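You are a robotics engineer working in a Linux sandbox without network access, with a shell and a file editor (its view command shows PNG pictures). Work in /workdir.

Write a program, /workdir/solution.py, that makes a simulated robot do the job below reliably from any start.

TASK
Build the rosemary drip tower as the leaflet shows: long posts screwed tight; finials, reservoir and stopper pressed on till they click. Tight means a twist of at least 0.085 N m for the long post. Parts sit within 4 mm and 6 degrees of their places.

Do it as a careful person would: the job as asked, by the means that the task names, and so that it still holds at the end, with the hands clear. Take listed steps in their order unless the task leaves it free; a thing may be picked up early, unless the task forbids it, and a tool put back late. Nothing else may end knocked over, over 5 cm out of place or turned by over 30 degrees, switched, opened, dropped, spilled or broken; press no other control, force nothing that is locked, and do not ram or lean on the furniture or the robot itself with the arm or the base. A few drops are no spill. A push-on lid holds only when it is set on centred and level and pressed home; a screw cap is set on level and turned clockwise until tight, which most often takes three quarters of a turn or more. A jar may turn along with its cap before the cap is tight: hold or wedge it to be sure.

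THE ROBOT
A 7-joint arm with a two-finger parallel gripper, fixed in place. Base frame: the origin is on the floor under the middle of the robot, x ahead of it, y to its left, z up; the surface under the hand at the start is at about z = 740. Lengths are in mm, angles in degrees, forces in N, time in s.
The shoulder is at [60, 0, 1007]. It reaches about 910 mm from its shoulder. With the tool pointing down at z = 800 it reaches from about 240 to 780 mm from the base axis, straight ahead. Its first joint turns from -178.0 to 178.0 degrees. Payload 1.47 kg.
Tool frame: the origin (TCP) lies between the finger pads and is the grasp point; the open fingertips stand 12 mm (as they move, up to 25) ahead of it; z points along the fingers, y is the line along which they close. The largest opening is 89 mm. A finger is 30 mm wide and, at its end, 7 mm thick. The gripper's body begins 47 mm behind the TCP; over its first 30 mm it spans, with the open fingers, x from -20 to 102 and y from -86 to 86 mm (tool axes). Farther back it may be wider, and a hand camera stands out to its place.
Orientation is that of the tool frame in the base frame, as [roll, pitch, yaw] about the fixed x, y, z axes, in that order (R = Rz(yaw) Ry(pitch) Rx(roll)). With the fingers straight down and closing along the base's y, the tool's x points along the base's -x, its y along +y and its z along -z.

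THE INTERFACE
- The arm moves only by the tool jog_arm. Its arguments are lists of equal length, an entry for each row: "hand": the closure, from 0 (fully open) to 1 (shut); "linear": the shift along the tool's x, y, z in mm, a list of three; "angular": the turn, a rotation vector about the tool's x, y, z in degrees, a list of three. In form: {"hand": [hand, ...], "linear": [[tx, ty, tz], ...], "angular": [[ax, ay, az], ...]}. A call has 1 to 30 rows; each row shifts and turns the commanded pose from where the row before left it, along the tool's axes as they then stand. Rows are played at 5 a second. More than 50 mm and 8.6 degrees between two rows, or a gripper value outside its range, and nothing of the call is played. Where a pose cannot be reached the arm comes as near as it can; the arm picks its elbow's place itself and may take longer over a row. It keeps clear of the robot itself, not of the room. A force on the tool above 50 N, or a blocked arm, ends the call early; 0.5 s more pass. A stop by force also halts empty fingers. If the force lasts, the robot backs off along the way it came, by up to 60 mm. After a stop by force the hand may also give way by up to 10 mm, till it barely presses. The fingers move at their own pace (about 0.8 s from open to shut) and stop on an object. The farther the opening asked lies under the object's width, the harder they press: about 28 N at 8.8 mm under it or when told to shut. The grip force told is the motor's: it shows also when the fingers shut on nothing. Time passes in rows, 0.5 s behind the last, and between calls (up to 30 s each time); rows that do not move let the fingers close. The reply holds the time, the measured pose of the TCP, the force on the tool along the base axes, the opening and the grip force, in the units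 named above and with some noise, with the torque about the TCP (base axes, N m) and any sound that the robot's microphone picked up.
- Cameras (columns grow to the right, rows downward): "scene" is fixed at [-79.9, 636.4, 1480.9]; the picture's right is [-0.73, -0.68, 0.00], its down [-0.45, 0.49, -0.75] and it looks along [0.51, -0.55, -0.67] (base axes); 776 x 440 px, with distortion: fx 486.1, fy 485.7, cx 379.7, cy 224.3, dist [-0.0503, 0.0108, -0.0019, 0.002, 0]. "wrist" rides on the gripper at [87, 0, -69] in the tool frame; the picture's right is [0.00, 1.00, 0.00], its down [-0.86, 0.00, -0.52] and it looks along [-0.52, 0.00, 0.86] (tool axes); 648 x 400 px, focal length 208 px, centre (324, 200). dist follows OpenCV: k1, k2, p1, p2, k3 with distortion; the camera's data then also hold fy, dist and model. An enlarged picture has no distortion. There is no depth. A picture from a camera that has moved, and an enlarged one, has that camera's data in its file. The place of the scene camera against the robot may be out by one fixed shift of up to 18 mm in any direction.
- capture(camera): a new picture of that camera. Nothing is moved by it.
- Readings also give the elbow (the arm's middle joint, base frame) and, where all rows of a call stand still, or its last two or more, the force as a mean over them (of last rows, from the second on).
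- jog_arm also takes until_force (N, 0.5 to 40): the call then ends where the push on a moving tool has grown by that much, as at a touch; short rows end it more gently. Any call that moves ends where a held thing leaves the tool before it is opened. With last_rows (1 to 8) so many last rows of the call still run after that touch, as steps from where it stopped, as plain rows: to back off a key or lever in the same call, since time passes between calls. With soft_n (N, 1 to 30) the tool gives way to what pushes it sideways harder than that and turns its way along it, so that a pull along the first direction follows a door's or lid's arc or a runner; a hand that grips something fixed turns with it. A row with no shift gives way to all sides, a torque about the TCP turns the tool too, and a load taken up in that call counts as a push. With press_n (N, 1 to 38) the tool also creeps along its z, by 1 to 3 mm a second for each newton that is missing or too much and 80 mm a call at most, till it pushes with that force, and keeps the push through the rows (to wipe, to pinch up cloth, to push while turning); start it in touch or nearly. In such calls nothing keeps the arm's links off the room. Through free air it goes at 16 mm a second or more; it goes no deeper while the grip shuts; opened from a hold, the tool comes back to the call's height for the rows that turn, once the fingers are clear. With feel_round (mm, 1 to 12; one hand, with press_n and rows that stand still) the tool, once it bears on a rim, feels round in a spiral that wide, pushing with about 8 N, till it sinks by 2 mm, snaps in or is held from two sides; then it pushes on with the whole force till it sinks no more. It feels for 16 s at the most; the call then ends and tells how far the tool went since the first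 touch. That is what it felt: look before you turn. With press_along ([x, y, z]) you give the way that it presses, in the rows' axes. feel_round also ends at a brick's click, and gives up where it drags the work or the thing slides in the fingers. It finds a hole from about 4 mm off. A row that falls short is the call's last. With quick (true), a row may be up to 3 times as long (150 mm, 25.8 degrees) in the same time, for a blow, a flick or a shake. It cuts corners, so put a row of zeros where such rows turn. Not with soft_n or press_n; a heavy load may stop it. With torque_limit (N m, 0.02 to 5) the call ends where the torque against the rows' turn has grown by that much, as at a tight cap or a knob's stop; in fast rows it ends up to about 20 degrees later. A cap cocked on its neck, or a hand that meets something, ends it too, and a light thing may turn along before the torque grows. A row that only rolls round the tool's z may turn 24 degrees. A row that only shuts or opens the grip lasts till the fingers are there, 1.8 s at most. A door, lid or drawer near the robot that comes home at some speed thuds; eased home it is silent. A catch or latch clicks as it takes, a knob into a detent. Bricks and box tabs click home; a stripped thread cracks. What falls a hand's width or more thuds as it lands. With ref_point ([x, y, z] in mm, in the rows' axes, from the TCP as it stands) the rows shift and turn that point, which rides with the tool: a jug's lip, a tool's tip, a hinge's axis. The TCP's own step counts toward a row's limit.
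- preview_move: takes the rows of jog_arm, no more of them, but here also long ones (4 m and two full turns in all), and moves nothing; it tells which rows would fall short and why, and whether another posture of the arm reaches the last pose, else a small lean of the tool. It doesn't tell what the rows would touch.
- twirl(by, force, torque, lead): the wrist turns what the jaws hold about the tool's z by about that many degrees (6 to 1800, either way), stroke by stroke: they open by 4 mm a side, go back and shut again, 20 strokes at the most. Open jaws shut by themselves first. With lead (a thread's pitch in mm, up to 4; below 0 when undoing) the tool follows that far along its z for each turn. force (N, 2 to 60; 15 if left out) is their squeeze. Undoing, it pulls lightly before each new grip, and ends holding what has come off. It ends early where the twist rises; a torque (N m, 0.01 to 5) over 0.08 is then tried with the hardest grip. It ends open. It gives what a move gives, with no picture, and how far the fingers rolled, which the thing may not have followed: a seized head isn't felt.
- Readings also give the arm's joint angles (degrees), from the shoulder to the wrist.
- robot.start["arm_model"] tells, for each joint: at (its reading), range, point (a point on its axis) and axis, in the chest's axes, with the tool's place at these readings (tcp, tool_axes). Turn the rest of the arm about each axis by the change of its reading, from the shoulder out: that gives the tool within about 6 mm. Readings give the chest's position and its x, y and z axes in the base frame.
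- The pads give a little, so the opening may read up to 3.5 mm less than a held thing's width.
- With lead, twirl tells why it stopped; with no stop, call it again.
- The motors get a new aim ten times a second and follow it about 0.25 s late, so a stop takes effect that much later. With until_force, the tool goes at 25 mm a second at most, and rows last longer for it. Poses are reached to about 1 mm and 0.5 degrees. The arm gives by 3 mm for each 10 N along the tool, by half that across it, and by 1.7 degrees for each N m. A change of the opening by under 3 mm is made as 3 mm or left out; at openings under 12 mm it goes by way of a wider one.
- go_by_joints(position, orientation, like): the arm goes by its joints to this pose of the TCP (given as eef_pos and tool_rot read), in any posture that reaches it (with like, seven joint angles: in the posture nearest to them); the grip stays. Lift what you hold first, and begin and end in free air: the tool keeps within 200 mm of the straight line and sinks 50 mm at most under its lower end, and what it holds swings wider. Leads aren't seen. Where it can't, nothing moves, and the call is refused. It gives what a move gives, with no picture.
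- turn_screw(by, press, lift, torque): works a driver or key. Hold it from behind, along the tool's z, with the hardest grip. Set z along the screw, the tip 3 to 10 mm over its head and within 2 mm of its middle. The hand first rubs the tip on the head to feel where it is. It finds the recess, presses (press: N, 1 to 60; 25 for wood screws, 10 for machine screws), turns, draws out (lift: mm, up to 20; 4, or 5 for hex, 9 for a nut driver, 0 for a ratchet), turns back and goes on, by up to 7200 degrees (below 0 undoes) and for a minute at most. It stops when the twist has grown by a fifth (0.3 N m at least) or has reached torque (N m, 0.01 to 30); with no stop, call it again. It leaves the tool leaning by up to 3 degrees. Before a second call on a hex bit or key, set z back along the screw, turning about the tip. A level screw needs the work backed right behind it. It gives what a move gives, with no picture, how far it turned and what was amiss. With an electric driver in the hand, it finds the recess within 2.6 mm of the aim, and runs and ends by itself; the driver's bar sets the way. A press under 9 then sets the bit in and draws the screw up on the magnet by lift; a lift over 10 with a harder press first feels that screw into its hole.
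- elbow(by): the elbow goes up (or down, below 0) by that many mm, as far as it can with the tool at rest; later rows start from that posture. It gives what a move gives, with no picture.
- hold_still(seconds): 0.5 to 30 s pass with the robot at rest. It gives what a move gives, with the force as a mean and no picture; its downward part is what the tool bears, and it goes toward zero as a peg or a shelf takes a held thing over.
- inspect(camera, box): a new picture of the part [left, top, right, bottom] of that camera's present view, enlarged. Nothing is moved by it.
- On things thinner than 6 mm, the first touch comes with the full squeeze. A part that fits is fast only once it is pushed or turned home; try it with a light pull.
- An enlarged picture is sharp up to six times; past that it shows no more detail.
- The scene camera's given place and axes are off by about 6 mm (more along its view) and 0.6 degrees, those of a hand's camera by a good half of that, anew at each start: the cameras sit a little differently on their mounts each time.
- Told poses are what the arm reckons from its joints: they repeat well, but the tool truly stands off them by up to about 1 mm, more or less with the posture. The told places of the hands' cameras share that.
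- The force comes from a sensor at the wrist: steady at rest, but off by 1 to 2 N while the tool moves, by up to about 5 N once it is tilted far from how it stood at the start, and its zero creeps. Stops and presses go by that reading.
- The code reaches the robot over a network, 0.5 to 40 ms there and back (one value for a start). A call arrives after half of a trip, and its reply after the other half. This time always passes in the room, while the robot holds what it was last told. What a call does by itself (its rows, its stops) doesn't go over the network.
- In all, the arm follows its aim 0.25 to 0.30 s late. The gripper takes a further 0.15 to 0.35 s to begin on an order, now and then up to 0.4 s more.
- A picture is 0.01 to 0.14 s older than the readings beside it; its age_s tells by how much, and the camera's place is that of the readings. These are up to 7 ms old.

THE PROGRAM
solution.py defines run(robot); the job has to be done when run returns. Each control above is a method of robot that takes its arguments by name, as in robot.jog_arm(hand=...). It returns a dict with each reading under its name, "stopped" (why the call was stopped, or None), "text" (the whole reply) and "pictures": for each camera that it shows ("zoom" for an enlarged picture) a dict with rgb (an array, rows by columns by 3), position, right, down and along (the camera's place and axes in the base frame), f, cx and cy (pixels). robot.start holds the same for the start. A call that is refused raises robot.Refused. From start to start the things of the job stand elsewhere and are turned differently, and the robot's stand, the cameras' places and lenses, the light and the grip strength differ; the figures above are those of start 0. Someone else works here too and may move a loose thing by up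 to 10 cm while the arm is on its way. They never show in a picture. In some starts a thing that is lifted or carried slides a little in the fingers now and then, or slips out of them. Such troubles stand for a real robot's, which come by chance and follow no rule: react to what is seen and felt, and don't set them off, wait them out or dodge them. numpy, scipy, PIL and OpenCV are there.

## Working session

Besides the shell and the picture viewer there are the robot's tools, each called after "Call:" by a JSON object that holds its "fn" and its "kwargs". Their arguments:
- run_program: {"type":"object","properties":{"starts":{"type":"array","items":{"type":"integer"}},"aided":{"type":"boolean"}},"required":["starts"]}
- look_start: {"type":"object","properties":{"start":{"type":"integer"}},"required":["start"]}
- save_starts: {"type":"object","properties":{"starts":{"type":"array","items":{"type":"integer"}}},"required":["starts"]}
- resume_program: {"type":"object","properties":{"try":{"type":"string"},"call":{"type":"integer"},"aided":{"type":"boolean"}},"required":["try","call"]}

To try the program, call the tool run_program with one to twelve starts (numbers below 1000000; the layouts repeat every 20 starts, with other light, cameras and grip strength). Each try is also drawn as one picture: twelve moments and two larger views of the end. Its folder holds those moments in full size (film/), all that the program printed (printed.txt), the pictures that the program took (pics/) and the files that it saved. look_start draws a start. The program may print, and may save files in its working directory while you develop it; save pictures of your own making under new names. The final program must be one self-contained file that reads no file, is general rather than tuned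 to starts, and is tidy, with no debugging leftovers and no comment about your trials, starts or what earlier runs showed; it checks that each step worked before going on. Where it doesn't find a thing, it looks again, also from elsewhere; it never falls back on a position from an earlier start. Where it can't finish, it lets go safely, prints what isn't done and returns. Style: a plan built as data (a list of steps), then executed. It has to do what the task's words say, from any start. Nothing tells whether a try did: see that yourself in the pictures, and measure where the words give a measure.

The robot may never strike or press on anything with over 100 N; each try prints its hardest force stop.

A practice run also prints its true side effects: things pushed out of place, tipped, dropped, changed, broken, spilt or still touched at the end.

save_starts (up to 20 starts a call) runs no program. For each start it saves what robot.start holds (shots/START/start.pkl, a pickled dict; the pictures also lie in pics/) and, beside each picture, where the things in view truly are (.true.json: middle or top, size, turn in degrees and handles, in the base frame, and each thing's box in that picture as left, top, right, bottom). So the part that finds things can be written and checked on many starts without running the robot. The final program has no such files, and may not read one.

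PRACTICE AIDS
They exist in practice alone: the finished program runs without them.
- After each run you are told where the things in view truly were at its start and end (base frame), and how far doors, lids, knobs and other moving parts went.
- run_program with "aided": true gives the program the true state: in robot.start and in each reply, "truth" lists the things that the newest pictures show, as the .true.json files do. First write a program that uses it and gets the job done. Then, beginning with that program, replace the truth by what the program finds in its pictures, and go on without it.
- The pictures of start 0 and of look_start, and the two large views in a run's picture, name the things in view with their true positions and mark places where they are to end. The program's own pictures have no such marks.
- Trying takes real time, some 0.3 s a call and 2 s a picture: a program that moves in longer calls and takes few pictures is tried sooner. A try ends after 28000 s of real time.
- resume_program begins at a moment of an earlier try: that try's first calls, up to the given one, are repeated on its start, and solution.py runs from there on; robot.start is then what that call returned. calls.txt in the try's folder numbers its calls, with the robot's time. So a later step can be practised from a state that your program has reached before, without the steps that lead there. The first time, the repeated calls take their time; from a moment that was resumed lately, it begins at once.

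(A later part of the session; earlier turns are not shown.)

```bash
cd /workdir && wc -l src/*.py dev/*.py && cat dev/build.sh && ls
```

```text
   218 src/a_geometry.py
   156 src/b_kit.py
   252 src/c_vision.py
   146 src/d_arm.py
   255 src/e_room.py
   234 src/f_eyes.py
   339 src/g_work.py
    36 src/h_plan.py
    78 dev/arm0.py
    23 dev/brief.py
    12 dev/common.py
    43 dev/dims.py
    28 dev/e1.py
    29 dev/e2.py
    43 dev/e3.py
    23 dev/e4.py
    20 dev/e5.py
   105 dev/hook.py
     8 dev/ld.py
    44 dev/lib0.py
    15 dev/lint.py
    10 dev/mont.py
    14 dev/r1.py
    17 dev/r2.py
    10 dev/r3.py
    20 dev/shapes.py
    14 dev/show.py
     1 dev/st.py
     4 dev/state.py
    14 dev/t1.py
    15 dev/t10.py
    17 dev/t11.py
     7 dev/t12.py
    11 dev/t13.py
    14 dev/t2.py
    21 dev/t3.py
    21 dev/t4.py
    27 dev/t5.py
    22 dev/t6.py
    29 dev/t7.py
    12 dev/t8.py
    18 dev/t9.py
   165 dev/vis.py
  2590 total
#!/bin/bash
# build.sh [extra dev files...]
cd /workdir; cat src/*.py "$@" > solution.py; python3 -m py_compile solution.py && wc -l solution.py
__pycache__
dev
pics
runs
shots
solution.py
src
start0
```

```bash
cd /workdir && cat src/a_geometry.py src/b_kit.py src/c_vision.py
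```

```text
"""Builds the rosemary drip tower from its leaflet.

Every part is a solid of revolution of known profile.  The wrist camera finds parts and seats by
fitting these profiles to the edges in its pictures, a planner picks grips and paths that keep the
hand and the arm clear of everything else, and each step is checked by feel and by sight.
Lengths are in mm, angles in degrees, forces in N; poses are 4 x 4 matrices in the base frame.
"""
import time
from copy import copy
from dataclasses import dataclass
from functools import cached_property
from itertools import product

import cv2
import numpy as np
from scipy.spatial.transform import Rotation

# ---------------------------------------------------------------- geometry

FAR = 25.0   # gaps wider than this aren't measured


def frame(position=(0, 0, 0), rotation=np.eye(3)):
    pose = np.eye(4)
    pose[:3, :3], pose[:3, 3] = rotation, position
    return pose


def turn(vector):
    return Rotation.from_rotvec(vector, degrees=True).as_matrix()


def turn_vector(rotation):
    return Rotation.from_matrix(rotation[:3, :3]).as_rotvec(degrees=True)


def spin(angle):
    return frame(rotation=turn([0, 0, angle]))


def nudge(x):
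    """The pose given by a shift and a rotation vector."""
    return frame(x[:3], turn(x[3:6]))


def displaced(pose, x):
    """The pose shifted and turned about its own origin, along the axes of its parent frame."""
    return frame(pose[:3, 3] + x[:3], turn(x[3:6]) @ pose[:3, :3])


def difference(pose, other):
    """The displacement that takes the other pose to this one."""
    return np.r_[(pose - other)[:3, 3], turn_vector(pose @ inverse(other))]


def raised(pose, height):
    return frame([0, 0, height]) @ pose


def inverse(pose):
    return np.linalg.inv(pose)


def apply(pose, points):
    return np.asarray(points, float) @ pose[:3, :3].T + pose[:3, 3]


def bearing(vector):
    return np.degrees(np.arctan2(vector[1], vector[0]))


def apart(a, b):
    """The level distance between two poses."""
    return np.linalg.norm(a[:2, 3] - b[:2, 3])


def tilt(pose):
    return np.degrees(np.arccos(np.clip(pose[2, 2], -1, 1)))


def circle(radius, height, count):
    t = np.linspace(0, 2 * np.pi, count, endpoint=False)
    return np.c_[radius * np.cos(t), radius * np.sin(t), np.full(count, float(height))]


def grid(radius, step):
    """Level shifts that fill a square."""
    ticks = np.arange(-int(radius / step), int(radius / step) + 1) * step
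    return np.stack(np.meshgrid(ticks, ticks, [0.0]), -1).reshape(-1, 3)


class Lathe:
    """A solid of revolution about an upright axis; its profile lists (radius, height) anticlockwise."""

    def __init__(self, profile, at=(0, 0), opaque=True):
        self.profile = np.array(profile, float)
        self.at = np.array([at[0], at[1], 0.0])
        self.opaque = opaque
        self.radius = self.profile[:, 0].max()
        self.low, self.high = self.profile[:, 1].min(), self.profile[:, 1].max()
        self.steps = np.diff(self.profile, axis=0)
        self.lengths = np.linalg.norm(self.steps, axis=1)
        self.normals = self.steps[:, ::-1] * [1, -1] / self.lengths[:, None]

    @cached_property
    def section(self):
        """The cut through the axis as a mask, ten cells to the mm, a little shrunk."""
        outline = np.vstack([self.profile, self.profile[::-1] * [-1, 1]]) + [self.radius + 1, 1 - self.low]
        mask = np.zeros((int((self.high - self.low) * 10) + 22, int(self.radius * 20) + 22), np.uint8)
        cv2.fillPoly(mask, [np.round(outline * 10).astype(np.int32)], 1)
        return cv2.erode(mask, np.ones((5, 5), np.uint8))

    def moved(self, pose):
        """The same solid, still upright, at the place to which the pose takes it."""
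        other = copy(self)
        other.at, other.section = apply(pose, self.at), self.section
        return other

    def hides(self, points, eye):
        """Which points lie behind this solid as seen from the eye."""
        hidden = np.zeros(len(points), bool)
        if not self.opaque:
            return hidden
        p, d = points - self.at, eye - points
        a = np.maximum((d[:, :2] ** 2).sum(1), 1e-9)
        middle = -(p[:, :2] * d[:, :2]).sum(1) / a
        half = np.sqrt(np.maximum(middle ** 2 - ((p[:, :2] ** 2).sum(1) - self.radius ** 2) / a, 0))
        ends = (np.array([[self.low], [self.high]]) - p[:, 2]) / np.where(np.abs(d[:, 2]) < 1e-6, 1e-6, d[:, 2])
        first = np.maximum(np.maximum(middle - half, ends.min(0)), 0)
        last = np.minimum(np.minimum(middle + half, ends.max(0)), 1)
        k = last > first
        if not k.any():
            return hidden
        t = first[k, None] + (last - first)[k, None] * np.linspace(0.02, 0.98, 40)
        q = p[k, None] + t[..., None] * d[k, None]
        rows = ((q[..., 2] + 1 - self.low) * 10 + 0.5).astype(int)
        columns = ((np.hypot(q[..., 0], q[..., 1]) + self.radius + 1) * 10 + 0.5).astype(int)
        hidden[k] = self.section[rows, columns].any(1)
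        return hidden

    def edges(self, eye, spacing):
        """Points and tangents of the creases and of the outline as seen from the eye."""
        eye = eye - self.at
        far, toward = np.hypot(*eye[:2]), np.arctan2(eye[1], eye[0])
        points, tangents = [np.zeros((0, 3))], [np.zeros((0, 3))]
        for (r, h), *sides in zip(self.profile[1:], self.normals, self.normals[1:]):
            t = np.linspace(0, 2 * np.pi, max(10, int(2 * np.pi * r / spacing)), endpoint=False)
            one, other = (n[0] * (far * np.cos(t) - r) + n[1] * (eye[2] - h) > 0 for n in sides)
            t = toward + t[one | other if sides[0] @ sides[1] < 0.8 else one ^ other]
            points.append(np.stack([r * np.cos(t), r * np.sin(t), h + 0 * t], 1))
            tangents.append(np.stack([-np.sin(t), np.cos(t), 0 * t], 1))
        for (r, h), n, step, length in zip(self.profile, self.normals, self.steps, self.lengths):
            grazing = n[0] * r - n[1] * (eye[2] - h)
            if n[0] < 0.1 or abs(grazing) >= n[0] * far:
                continue
            count = max(1, round(length / spacing))
            along = [r, h] + (np.arange(count)[:, None] + 0.5) / count * step
            for t in toward + np.arccos(grazing / (n[0] * far)) * np.array([1, -1]):
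                plane = np.array([[np.cos(t), np.sin(t), 0], [0, 0, 1]])
                points.append(along @ plane)
                tangents.append(np.tile(step @ plane / length, (count, 1)))
        return np.vstack(points) + self.at, np.vstack(tangents)

    def surface(self):
        rings = []
        for start, step, length in zip(self.profile, self.steps, self.lengths):
            for s in np.linspace(0, 1, int(length / 6) + 1, endpoint=False):
                r, h = start + s * step
                rings.append(circle(r, h, int(r * 1.2) + 8))
        return np.vstack(rings) + self.at


class Block:
    """A box along the axes of its frame, with its edges along z rounded."""

    def __init__(self, x, y, z, rounding=0.0):
        self.low, self.high = np.sort(np.array([x, y, z], float), axis=1).T
        self.rounding = rounding

    @cached_property
    def corners(self):
        return np.stack(np.meshgrid(*zip(self.low, self.high)), -1).reshape(-1, 3)

    def hides(self, points, eye):
        d = eye - points
        ends = (np.array([self.low + 0.2, self.high - 0.2])[:, None] - points) / np.where(np.abs(d) < 1e-6, 1e-6, d)
        return np.maximum(ends.min(0).max(1), 0) < np.minimum(ends.max(0).min(1), 1)

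    def edges(self, eye, spacing):
        """The rim of the top face."""
        corners = self.corners[[1, 3, 7, 5, 1]]
        points, tangents = [], []
        for a, b in zip(corners, corners[1:]):
            count = int(np.linalg.norm(b - a) / spacing) + 1
            points.append(np.linspace(a, b, count, endpoint=False))
            tangents.append(np.tile((b - a) / np.linalg.norm(b - a), (count, 1)))
        return np.vstack(points), np.vstack(tangents)

    def surface(self):
        ticks = [np.linspace(a, b, int((b - a) / 12) + 2) for a, b in zip(self.low, self.high)]
        return np.stack(np.meshgrid(*ticks), -1).reshape(-1, 3)


def block_distance(blocks, points):
    """The least distance between any of the blocks and any of the points."""
    low, high = np.array([b.low for b in blocks]), np.array([b.high for b in blocks])
    points = points[((points > low.min(0) - FAR) & (points < high.max(0) + FAR)).all(1)]
    rounding = np.array([b.rounding for b in blocks])
    out = np.abs(points[:, None] - (low + high) / 2) - (high - low) / 2
    level = np.hypot(*np.maximum(np.moveaxis(out[..., :2], 2, 0) + rounding, 0)) - rounding
    return np.hypot(np.maximum(level, 0), np.maximum(out[..., 2], 0)).min(initial=FAR)


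def segment_distance(a, b, points):
    along = np.clip((points - a) @ (b - a) / ((b - a) @ (b - a)), 0, 1)
    return np.linalg.norm(points - a - along[:, None] * (b - a), axis=1).min(initial=1000)


# ---------------------------------------------------------------- the kit

TABLE_TOP = 740.0
TABLE_HALF = np.array([600.0, 350.0])
POST_SPOTS = [54 * np.array([np.cos(a), np.sin(a)]) for a in np.radians([90, 210, 330])]

# Colours as (blueness, greenness, lightness) against the table, in log units, and their spread.
SLATE = (-0.25, -0.02, -0.2), (0.12, 0.05, 0.4)
WALNUT = (-0.85, -0.04, -0.25), (0.25, 0.06, 0.45)
COPPER = (-0.95, -0.04, 0.35), (0.35, 0.07, 0.5)
BRASS = (-1.1, 0.17, 0.0), (0.45, 0.11, 0.7)
BLACK = (-0.55, 0.0, -0.8), (0.4, 0.07, 0.5)
STEEL = (-0.38, -0.02, 0.55), (0.22, 0.05, 0.5)
GLASS = (-0.27, 0.03, 0.4), (0.15, 0.05, 0.5)
GREEN = (-0.55, 0.45, -0.1), (0.3, 0.17, 0.6)
AMBER = (-1.4, 0.02, 0.1), (0.45, 0.1, 0.6)
PAPER = (-0.4, 0.0, 0.5), (0.18, 0.06, 0.6)


@dataclass(eq=False)
class Kind:
    """A kind of part, with its foot at the origin and its axis along z."""
    name: str
    solids: list
    colour: tuple
    patch: np.ndarray       # points that show this colour
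    width: float = 0.0      # across the grip
    tips: float = 0.0       # the height of the fingertips in the grip
    offset: float = 0.0     # from the axis to the middle of the grip
    symmetry: int = 0       # the turn after which it looks the same; 0 if it is round
    waist: float = 0.0      # where it is taken when it lies on its side, if not as close to `tips` as can be
    slope: float = 0.0      # of its axis when it lies on its side
    crown: float = 0.0      # the opening at which the fingertips bear on its top

    @cached_property
    def surface(self):
        return np.vstack([solid.surface() for solid in self.solids])

    @cached_property
    def hull(self):
        return Block((-self.radius, self.radius), (-self.radius, self.radius), (0, self.height), self.radius)

    @property
    def radius(self):
        return self.solids[0].radius

    @property
    def height(self):
        return self.solids[0].high


def post_profile(body, pin):
    return [(0, 0), (7.9, 0), (7.9, body), (4, body), (4, body + pin - 2), (2.55, body + pin), (0, body + pin)]


def axis_points(low, high):
    return np.linspace([0, 0, low], [0, 0, high], 8)


BASE = Kind("tower base",
            [Lathe([(0, 0), (82.9, 0), (82.9, 21), (82, 22.2), (29.9, 22.2), (29.9, 19.2), (0, 19.2)])]
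            + [Lathe([(4, 22.2), (4, 33.5), (3, 35.2), (0, 35.2)], at) for at in POST_SPOTS],
            SLATE, np.vstack([circle(72, 22, 16), circle(40, 22, 8)]), symmetry=120)
SHELF = Kind("ring shelf",
             [Lathe([(25.27, 5), (25.27, 0), (68.05, 0), (68.05, 10), (25.27, 10), (25.27, 5)])]
             + [Lathe([(5.4, 10), (4.36, 10), (4.36, 9)], at, opaque=False) for at in POST_SPOTS],
             WALNUT, np.vstack([circle(63, 10, 16), circle(32, 10, 8)]),
             width=47, tips=1.5, offset=44.5, symmetry=120, crown=60)
LONG_POST = Kind("long post", [Lathe(post_profile(105, 24))], BRASS, axis_points(35, 100), width=15.8, tips=72, waist=75)
SHORT_POST = Kind("short post", [Lathe(post_profile(70, 20))], BLACK, axis_points(30, 55), width=15.8, tips=42, waist=45)
DISH = Kind("drip dish",
            [Lathe([(0, 0), (27.5, 0), (29.07, 1.6), (29.07, 15.1), (26.06, 15.1), (26.06, 4), (0, 4)])],
            COPPER, circle(18, 10, 8), width=58.1, tips=7, crown=48)
CARAFE = Kind("carafe",
              [Lathe([(0, 0), (22.2, 0), (24.8, 3.7), (24.8, 41), (18.15, 56.5), (18.15, 66.5), (14.9, 66.5),
                      (14.9, 56), (21, 42), (21, 4), (0, 4)])],
              GLASS, circle(16, 25, 8), width=36.3, tips=56.5, crown=26)
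CUP = Kind("infusion cup",
           [Lathe([(0, 0), (21.55, 0), (24.54, 4), (24.54, 34.2), (29.05, 34.2), (29.05, 40), (24.54, 40),
                   (24.54, 60.1), (21.4, 60.1), (21.4, 4), (0, 4)])],
           ((-0.7, 0.1, 0.4), (0.4, 0.1, 0.6)), circle(27, 40, 12), width=49.1, tips=44, slope=8.5, crown=39)
FILTER = Kind("steel filter",
              [Lathe([(0, 0), (18, 0), (20.65, 3), (20.65, 42.1), (24.56, 42.1), (24.56, 52), (18.4, 52),
                      (17.4, 50.85), (17.4, 4), (0, 4)])],
              STEEL, circle(21.5, 52, 8), width=49.1, tips=44, slope=5.7, crown=36)
POD = Kind("rosemary pod", [Lathe([(0, 0), (14.5, 0), (16.47, 2.5), (16.47, 55.3), (15, 58), (0, 58)])],
           GREEN, circle(10, 50, 8), width=32.9, tips=50.5, waist=36)
LID = Kind("spreader lid", [Lathe([(0, 0), (23.55, 0), (23.55, 17), (0, 17)])],
           STEEL, circle(17, 17, 8), width=47.1, tips=4)
FINIAL = Kind("finial",
              [Lathe([(0, 0), (8.9, 0)] + [(8.9 * np.cos(a), 12 + 10.3 * np.sin(a))
                                           for a in np.radians(np.arange(0, 90, 15))] + [(0, 22.3)])],
              BRASS, circle(5, 12, 8), width=17.8, tips=3)
VALVE = Kind("drip valve",
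             [Lathe([(0, 0), (22.4, 0), (24.6, 4), (24.6, 11.1), (29.07, 11.1), (29.07, 15.1), (12, 15.1),
                     (12, 19.1), (13.4, 19.1), (13.4, 28.1), (12, 28.1), (12, 31.1), (5, 31.1), (5, 40.2),
                     (3.65, 42.1), (0, 42.1)])],
             ((-0.42, -0.02, 0.4), (0.28, 0.05, 0.6)), circle(24, 15, 8), width=26.8, tips=18.5)
RESERVOIR = Kind("reservoir",
                 [Lathe([(0, 11), (5.3, 11), (5.3, 1), (6.15, 0), (18.9, 0), (18.9, 16), (28.1, 24), (28.1, 54),
                         (13.8, 64), (13.8, 76.2), (10, 76.2), (10, 62), (0, 62)])],
                 AMBER, np.vstack([circle(20, 42, 8), axis_points(45, 70)]), width=56.2, tips=33, waist=39, crown=16)
STOPPER = Kind("stopper",
               [Lathe([(0, 0), (7.55, 0), (9.6, 3.4), (9.6, 11.4), (14.45, 11.4), (14.45, 23.4), (11.5, 25.2),
                       (6.5, 26.8), (0, 27.5)])],
               WALNUT, circle(9, 22, 8), width=28.9, tips=13.5)
LEAFLET = Kind("leaflet", [Block((-210, 210), (0, 297), (-3, 0))], PAPER,
               np.vstack([np.linspace([-200, 6, 0], [200, 6, 0], 20), np.linspace([-203, 6, 0], [-203, 200, 0], 8),
                          np.linspace([203, 6, 0], [203, 200, 0], 8)]))
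RACK = Kind("rack", [Block((-82, 82), (-54, 54), (0, 30))], WALNUT, np.zeros((1, 3)))
< truncated lines 329-343 >
... @property
    def points(self):
        return apply(self.pose, self.kind.surface)

    @property
    def shape(self):
        return self.kind.solids, self.pose

    @property
    def lift(self):
        """How far above its grip the open hand is clear of it and has it in view."""
        return 26 + (self.kind.height - self.kind.tips if tilt(self.pose) < 45 else 2 * self.kind.radius)

    def level_distance(self, places):
        """How far places lie outside its outline as seen from above."""
        outline = cv2.convexHull(self.points[:, :2].astype(np.float32))[:, 0]
        sides = np.roll(outline, -1, axis=0) - outline
        normals = sides[:, ::-1] * [1, -1] / (np.linalg.norm(sides, axis=1, keepdims=True) + 1e-9)
        return (places[:, :2] @ normals.T - (outline * normals).sum(1)).max(1)


def standing(kind):
    """How a part stands at the origin of the table."""
    return frame([0, 0, TABLE_TOP + RACK_FLOOR * (kind in (LONG_POST, SHORT_POST))])


def lying(kind):
    """How a part lies on its side with its middle over the origin."""
    pose = nudge([0, 0, 0, 0, 90 - kind.slope, 0]) @ frame([0, 0, -kind.height / 2])
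    return raised(pose, TABLE_TOP - apply(pose, kind.surface)[:, 2].min())


# ---------------------------------------------------------------- pictures

ORIENTATIONS = 12


class Picture:
    """An undistorted picture.  `told` is the camera's pose as given, `pose` that with its mount corrected."""

    def __init__(self, data, mount=np.eye(4)):
        axes = Rotation.from_matrix(np.c_[data["right"], data["down"], data["along"]]).as_matrix()
        self.told = frame(data["position"], axes)
        self.pose = self.told @ mount
        self.rgb = np.asarray(data["rgb"])
        self.f, self.centre = data["f"], np.array([data["cx"], data["cy"]]) - 0.5
        self.size = np.array(self.rgb.shape[1::-1])
        self.open = np.pad(np.ones(self.size[::-1] - 6, np.uint8), 3)

    def cover(self, blocks, pose):
        """Leaves out the pixels that these blocks take up."""
        for block in blocks:
            corners = self.pixels(apply(inverse(self.pose) @ pose, block.corners))
            cv2.fillConvexPoly(self.open, cv2.convexHull(corners.astype(np.int32)), 0)

    @cached_property
    def tone(self):
        return cv2.GaussianBlur(np.sqrt(self.rgb.astype(np.float32) + 4), (0, 0), 0.8)

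    @cached_property
    def colour(self):
        """Blueness, greenness and lightness against the table, which is the bluest thing in view."""
        r, g, b = np.moveaxis(np.log(cv2.blur(self.rgb.astype(np.float32), (3, 3)) + 6), 2, 0)
        colour = np.dstack([b - r, g - (r + b) / 2, (r + g + b) / 3])
        some = colour[::4, ::4].reshape(-1, 3)
        return colour - np.median(some[some[:, 0] > np.percentile(some[:, 0], 92) - 0.15], axis=0)

    @cached_property
    def response(self):
        """How clear an edge each pixel shows, for each of the orientations."""
        gx, gy = (cv2.Sobel(self.tone, cv2.CV_32F, *d) / 8 for d in ((1, 0), (0, 1)))
        xx, xy, yy = (cv2.GaussianBlur((a * b).sum(2), (0, 0), 0.7) for a, b in ((gx, gx), (gx, gy), (gy, gy)))
        floor = 0.012 + 4 * np.median(xx + yy)
        maps = []
        for a in np.arange(ORIENTATIONS) * np.pi / ORIENTATIONS:
            across = xx * np.cos(a) ** 2 + xy * np.sin(2 * a) + yy * np.sin(a) ** 2
            maps.append((255 * np.maximum(across, 0) / (across + 4 * (xx + yy - across) + floor)).astype(np.uint8))
        return np.array(maps)

    def pixels(self, points):
        """Where points of the camera's frame show."""
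        return self.centre + self.f * points[..., :2] / np.maximum(points[..., 2:], 1)

    def lookup(self, points):
        """Columns and rows of points of the base frame, and which of them are in view."""
        uv = self.pixels(apply(inverse(self.pose), points))
        column, row = np.moveaxis(np.clip(uv + 0.5, 0, self.size - 1).astype(int), -1, 0)
        return column, row, self.open[row, column] > 0

    def takes_in(self, point, margin):
        local = apply(inverse(self.pose), point)
        return (np.abs(self.pixels(local) - self.size / 2) < self.size / 2 + self.f * margin / max(local[2], 1)).all()

    def trace(self, solids, pose, others=(), spacing=5.0):
        """The visible edge points of a shape, their pixels and normals, and the share that is in view."""
        to_camera = inverse(self.pose) @ pose
        eye = inverse(to_camera)[:3, 3]
        edges = [solid.edges(eye, spacing * max(to_camera[2, 3], 60) / self.f) for solid in solids]
        points, tangents = (np.vstack(part) for part in zip(*edges))
        keep = ~np.any([solid.hides(points, eye) for solid in solids], axis=0)
        points, tangents = points[keep], tangents[keep]
        uv = self.pixels(apply(to_camera, points))
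        keep = self.lookup(apply(pose, points))[2]
        for other_solids, other_pose in others:
            relative = inverse(other_pose) @ pose
            for solid in other_solids:
                keep[keep] = ~solid.hides(apply(relative, points[keep]), apply(relative, eye))
        d = self.pixels(apply(to_camera, points[keep] + 0.05 * tangents[keep])) - uv[keep]
        normals = d[:, ::-1] * [1, -1] / (np.linalg.norm(d, axis=1, keepdims=True) + 1e-9)
        return points[keep], uv[keep], normals, keep.sum() / max(len(keep), 1)

    def nearest_edges(self, uv, normals, reach):
        """The offset along each normal of the likeliest edge, and its strength from 0 to 1."""
        if not len(uv):
            return np.zeros(0), np.zeros(0)
        s = np.arange(-reach - 1.5, reach + 1.6, 0.5)
        lines = [uv[:, None] + s[:, None] * normals[:, None] + k * normals[:, None, ::-1] * [1, -1] for k in (-2, 0, 2)]
        tone = sum(cv2.remap(self.tone, line.astype(np.float32), None, cv2.INTER_LINEAR,
                             borderMode=cv2.BORDER_REPLICATE) for line in lines) / 3
        slope = np.linalg.norm(tone[:, 2:] - tone[:, :-2], axis=2)
        before, here, after = slope[:, :-2], slope[:, 1:-1], slope[:, 2:]
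        strength = here ** 2 / (here ** 2 + 0.25 ** 2) * (here > before) * (here >= after)
        best = np.arange(len(uv)), (strength * np.exp(-0.5 * (s[2:-2] / reach) ** 2)).argmax(1)
        fine = (before - after)[best] / np.minimum((before - 2 * here + after)[best], -1e-6)
        return s[best[1] + 2] + 0.25 * np.clip(fine, -1, 1), strength[best]


def colour_match(pictures, kind, pose, shifts):
    """How well the part's colour shows, from 0 to 1, with the part moved by each of the shifts."""
    points = apply(pose, kind.patch) + shifts[:, None]
    total, weight = np.zeros(len(shifts)), 0.3
    for picture in pictures:
        column, row, seen = picture.lookup(points)
        off = (((picture.colour[row, column] - kind.colour[0]) / kind.colour[1]) ** 2).sum(-1)
        tinted = picture.colour[row, column, 0] < -0.12
        total = total + (seen * tinted / (1 + (off / 4) ** 2)).mean(1)
        weight = weight + seen.mean(1)
    return total / weight


def edge_match(pictures, solids, pose, shifts, others=()):
    """How well the shape's edges show, from 0 to 1, with the shape moved by each of the shifts."""
    total, weight = np.zeros(len(shifts)), 0.15
    for picture in pictures:
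        points, _, normals, share = picture.trace(solids, pose, others, spacing=4.0)
        if share < 0.1:
            continue
        some = slice(None, None, len(points) // 150 + 1)
        column, row, seen = picture.lookup(apply(pose, points[some]) + shifts[:, None])
        bins = np.round(np.arctan2(normals[some, 1], normals[some, 0]) * ORIENTATIONS / np.pi).astype(int)
        total += share * (picture.response[bins % ORIENTATIONS, row, column] * seen).mean(1) / 255
        weight = weight + share * seen.mean(1)
    return total / weight


def best_shift(pictures, kind, pose, shifts, others=()):
    """The best score by edges and colour among the shifts of a part, and its pose there."""
    pictures = [p for p in pictures if p.takes_in(pose[:3, 3], 70)]
    scores = edge_match(pictures, kind.solids[:1], pose, shifts, others)
    scores *= np.sqrt(colour_match(pictures, kind, pose, shifts))
    return scores.max(), frame(shifts[scores.argmax()]) @ pose


def fit_edges(layout, spread, reaches=(5, 3, 2, 2)):
    """Fits the unknowns x, which start at zero with the given spread, to the edges in pictures.

    layout(x) lists (picture, camera pose, solids, their pose, what may hide them).
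    Returns x and the share of the model's edges that were found.
    """
    spread = np.array(spread, float)
    free = np.flatnonzero(spread)
    x, found = np.zeros(len(spread)), 0.0
    for reach in reaches:
        matches, strengths = [], []
        for picture, camera, solids, pose, others in layout(x):
            picture.pose = camera
            points, uv, normals, _ = picture.trace(solids, pose, others)
            offsets, strength = picture.nearest_edges(uv, normals, reach)
            matches.append((points, normals, (uv * normals).sum(1) + offsets))
            strengths.append(strength)
        strength = np.concatenate(strengths)
        if len(strength) < 12:
            return x, 0.0

        def misses(at):
            return np.concatenate([(picture.pixels(apply(inverse(camera) @ pose, points)) * normals).sum(1) - goal
                                   for (picture, camera, _, pose, _), (points, normals, goal)
                                   in zip(layout(at), matches)])

        start = misses(x)
        slopes = np.stack([(misses(x + 1e-3 * np.eye(len(x))[i]) - start) / 1e-3 for i in free], 1)
        step = np.zeros(len(free))
        for scale in (1, 1, 0.5, 0.3, 0.25, 0.25):
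            weights = strength / (1 + ((start + slopes @ step) / (reach * scale)) ** 2) ** 2 / 4
            step = np.linalg.solve(slopes.T @ (weights[:, None] * slopes) + np.diag(spread[free] ** -2),
                                   -slopes.T @ (weights * start) - x[free] / spread[free] ** 2)
        x[free] += step
        found = (strength * (np.abs(start + slopes @ step) < 1.2)).mean()
    return x, found


def fit_pose(pictures, solids, pose, spread, others=(), reaches=(5, 3, 2, 2), pivot=None):
    """Refines a pose; the spread is that of its shift and turn in the pivot's frame (level, if none is given)."""
    pivot = frame(pose[:3, 3]) if pivot is None else pivot

    def moved(x):
        return pivot @ nudge(x) @ inverse(pivot) @ pose

    x, found = fit_edges(lambda x: [(p, p.pose, solids, moved(x), others) for p in pictures], spread, reaches)
    return moved(x), found


def best_turn(pictures, kind, pose, span=60):
    """Turns a base or shelf about its axis, by no more than the span, till its studs or holes match."""
    turns = [pose @ spin(a) for a in np.arange(-span, span + 1, 1.0)]
    return max(turns, key=lambda p: edge_match(pictures, kind.solids[1:], p, np.zeros((1, 3)))[0])


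def likeliest(pictures, solids, poses, shifts, count):
    """The few of the poses, each moved by its best shift, at which a shape's edges show best."""
    scores = np.array([edge_match(pictures, solids, pose, shifts) for pose in poses])
    return [frame(shifts[scores[k].argmax()]) @ poses[k] for k in np.argsort(-scores.max(1))[:count]]


def tinted_places(pictures, places):
    """The places above which something other than the table shows."""
    points = places[:, None] + np.vstack([circle(r, TABLE_TOP + h, 3) for r, h in ((3, 10), (18, 12), (10, 35))])
    tinted, views = 0, 0.1
    for picture in pictures:
        column, row, seen = picture.lookup(points)
        tinted, views = tinted + (seen * (picture.colour[row, column, 0] < -0.12)).sum(1), views + seen.sum(1)
    return places[tinted / views > 0.15]


def candidates(pictures, kind, rests, places):
    """Scores and poses, best first, at which a part in one of these resting poses may be."""
    colours = np.array([colour_match(pictures, kind, rest, places) for rest in rests])
    found = []
    while colours.max(initial=0) > 0.25 and len(found) < 50 + 5 * len(rests):
        rest, place = np.unravel_index(colours.argmax(), colours.shape)
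        found.append(best_shift(pictures, kind, frame(places[place]) @ rests[rest], grid(14, 2.0)))
        colours[rest, np.abs(places - places[place]).max(1) < 15] = 0
    found = sorted(found, key=lambda item: -item[0])[:12]
    return sorted((best_shift(pictures, kind, pose, grid(3, 0.75)) for _, pose in found), key=lambda item: -item[0])


def find_table(scene):
    """The table's frame (x along it, y away from the robot), from its blue top in the fixed camera."""
    floor = grid(1500, 5.0) + [0, 0, TABLE_TOP]
    d = floor - scene["position"]
    xy = np.c_[d @ scene["right"], d @ scene["down"]] / np.maximum(d @ scene["along"], 1)[:, None]
    k, r2 = scene.get("dist", [0, 0]), np.minimum((xy ** 2).sum(1, keepdims=True), 2)
    uv = [scene["cx"], scene["cy"]] + scene["f"] * xy * (1 + k[0] * r2 + k[1] * r2 ** 2)
    side = round(len(floor) ** 0.5)
    r, g, b = np.moveaxis(cv2.remap(cv2.blur(np.asarray(scene["rgb"], np.float32), (3, 3)),
                                    uv.reshape(side, side, 2).astype(np.float32), None, cv2.INTER_LINEAR), 2, 0)
    blueness = np.log((b + 6) / (r + 6)) * (g > r) * (b > 50)
    blue = (blueness > 0.5 * np.percentile(blueness, 97)).astype(np.uint8)
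    _, labels, stats, _ = cv2.connectedComponentsWithStats(cv2.morphologyEx(blue, cv2.MORPH_OPEN, np.ones((5, 5))))
    large = 1 + np.flatnonzero(stats[1:, cv2.CC_STAT_AREA] > 0.1 * stats[1:, cv2.CC_STAT_AREA].max())
    centre, size, angle = cv2.minAreaRect(floor[np.isin(labels, large).ravel(), :2].astype(np.float32))
    table = frame([*centre, TABLE_TOP]) @ spin(angle + 90 * (size[0] < size[1]))
    return table if table[:2, 1] @ table[:2, 3] > 0 else table @ spin(180)


def find_leaflet(pictures, table):
    """The pose of the leaflet, which leans back on the far half of the table."""
    shifts = (grid(200, 8.0) * [1, 0.6, 0] + [0, 110, 0]) @ table[:3, :3].T
    border = np.vstack([np.linspace([-210, -14, 0], [210, -14, 0], 20), [[-225, 20, 0], [225, 20, 0]] * 4])
    best = []
    for angle in np.arange(-21, 22, 3.0):
        foot = table @ spin(angle)
        pose = foot @ nudge([0, 0, 3.5, LEAFLET_SLOPE, 0, 0])
        score = colour_match(pictures, LEAFLET, pose, shifts)
        likely = np.flatnonzero(score > 0.7 * score.max())
        looks = [(p, *p.lookup(apply(foot, border) + shifts[likely, None])) for p in pictures]
        bare = sum((seen * (p.colour[row, column, 0] > -0.15)).mean(1) for p, column, row, seen in looks)
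        score = score[likely] * bare / (0.3 + sum(seen.mean(1) for *_, seen in looks))
        if len(likely):
            best.append((score.max(), frame(shifts[likely[score.argmax()]]) @ pose))
    pose = max(best, key=lambda item: item[0])[1]
    return fit_pose(pictures, LEAFLET.solids, pose, [8, 8, 0, 0, 0, 2], reaches=(8, 5, 3))[0]
```

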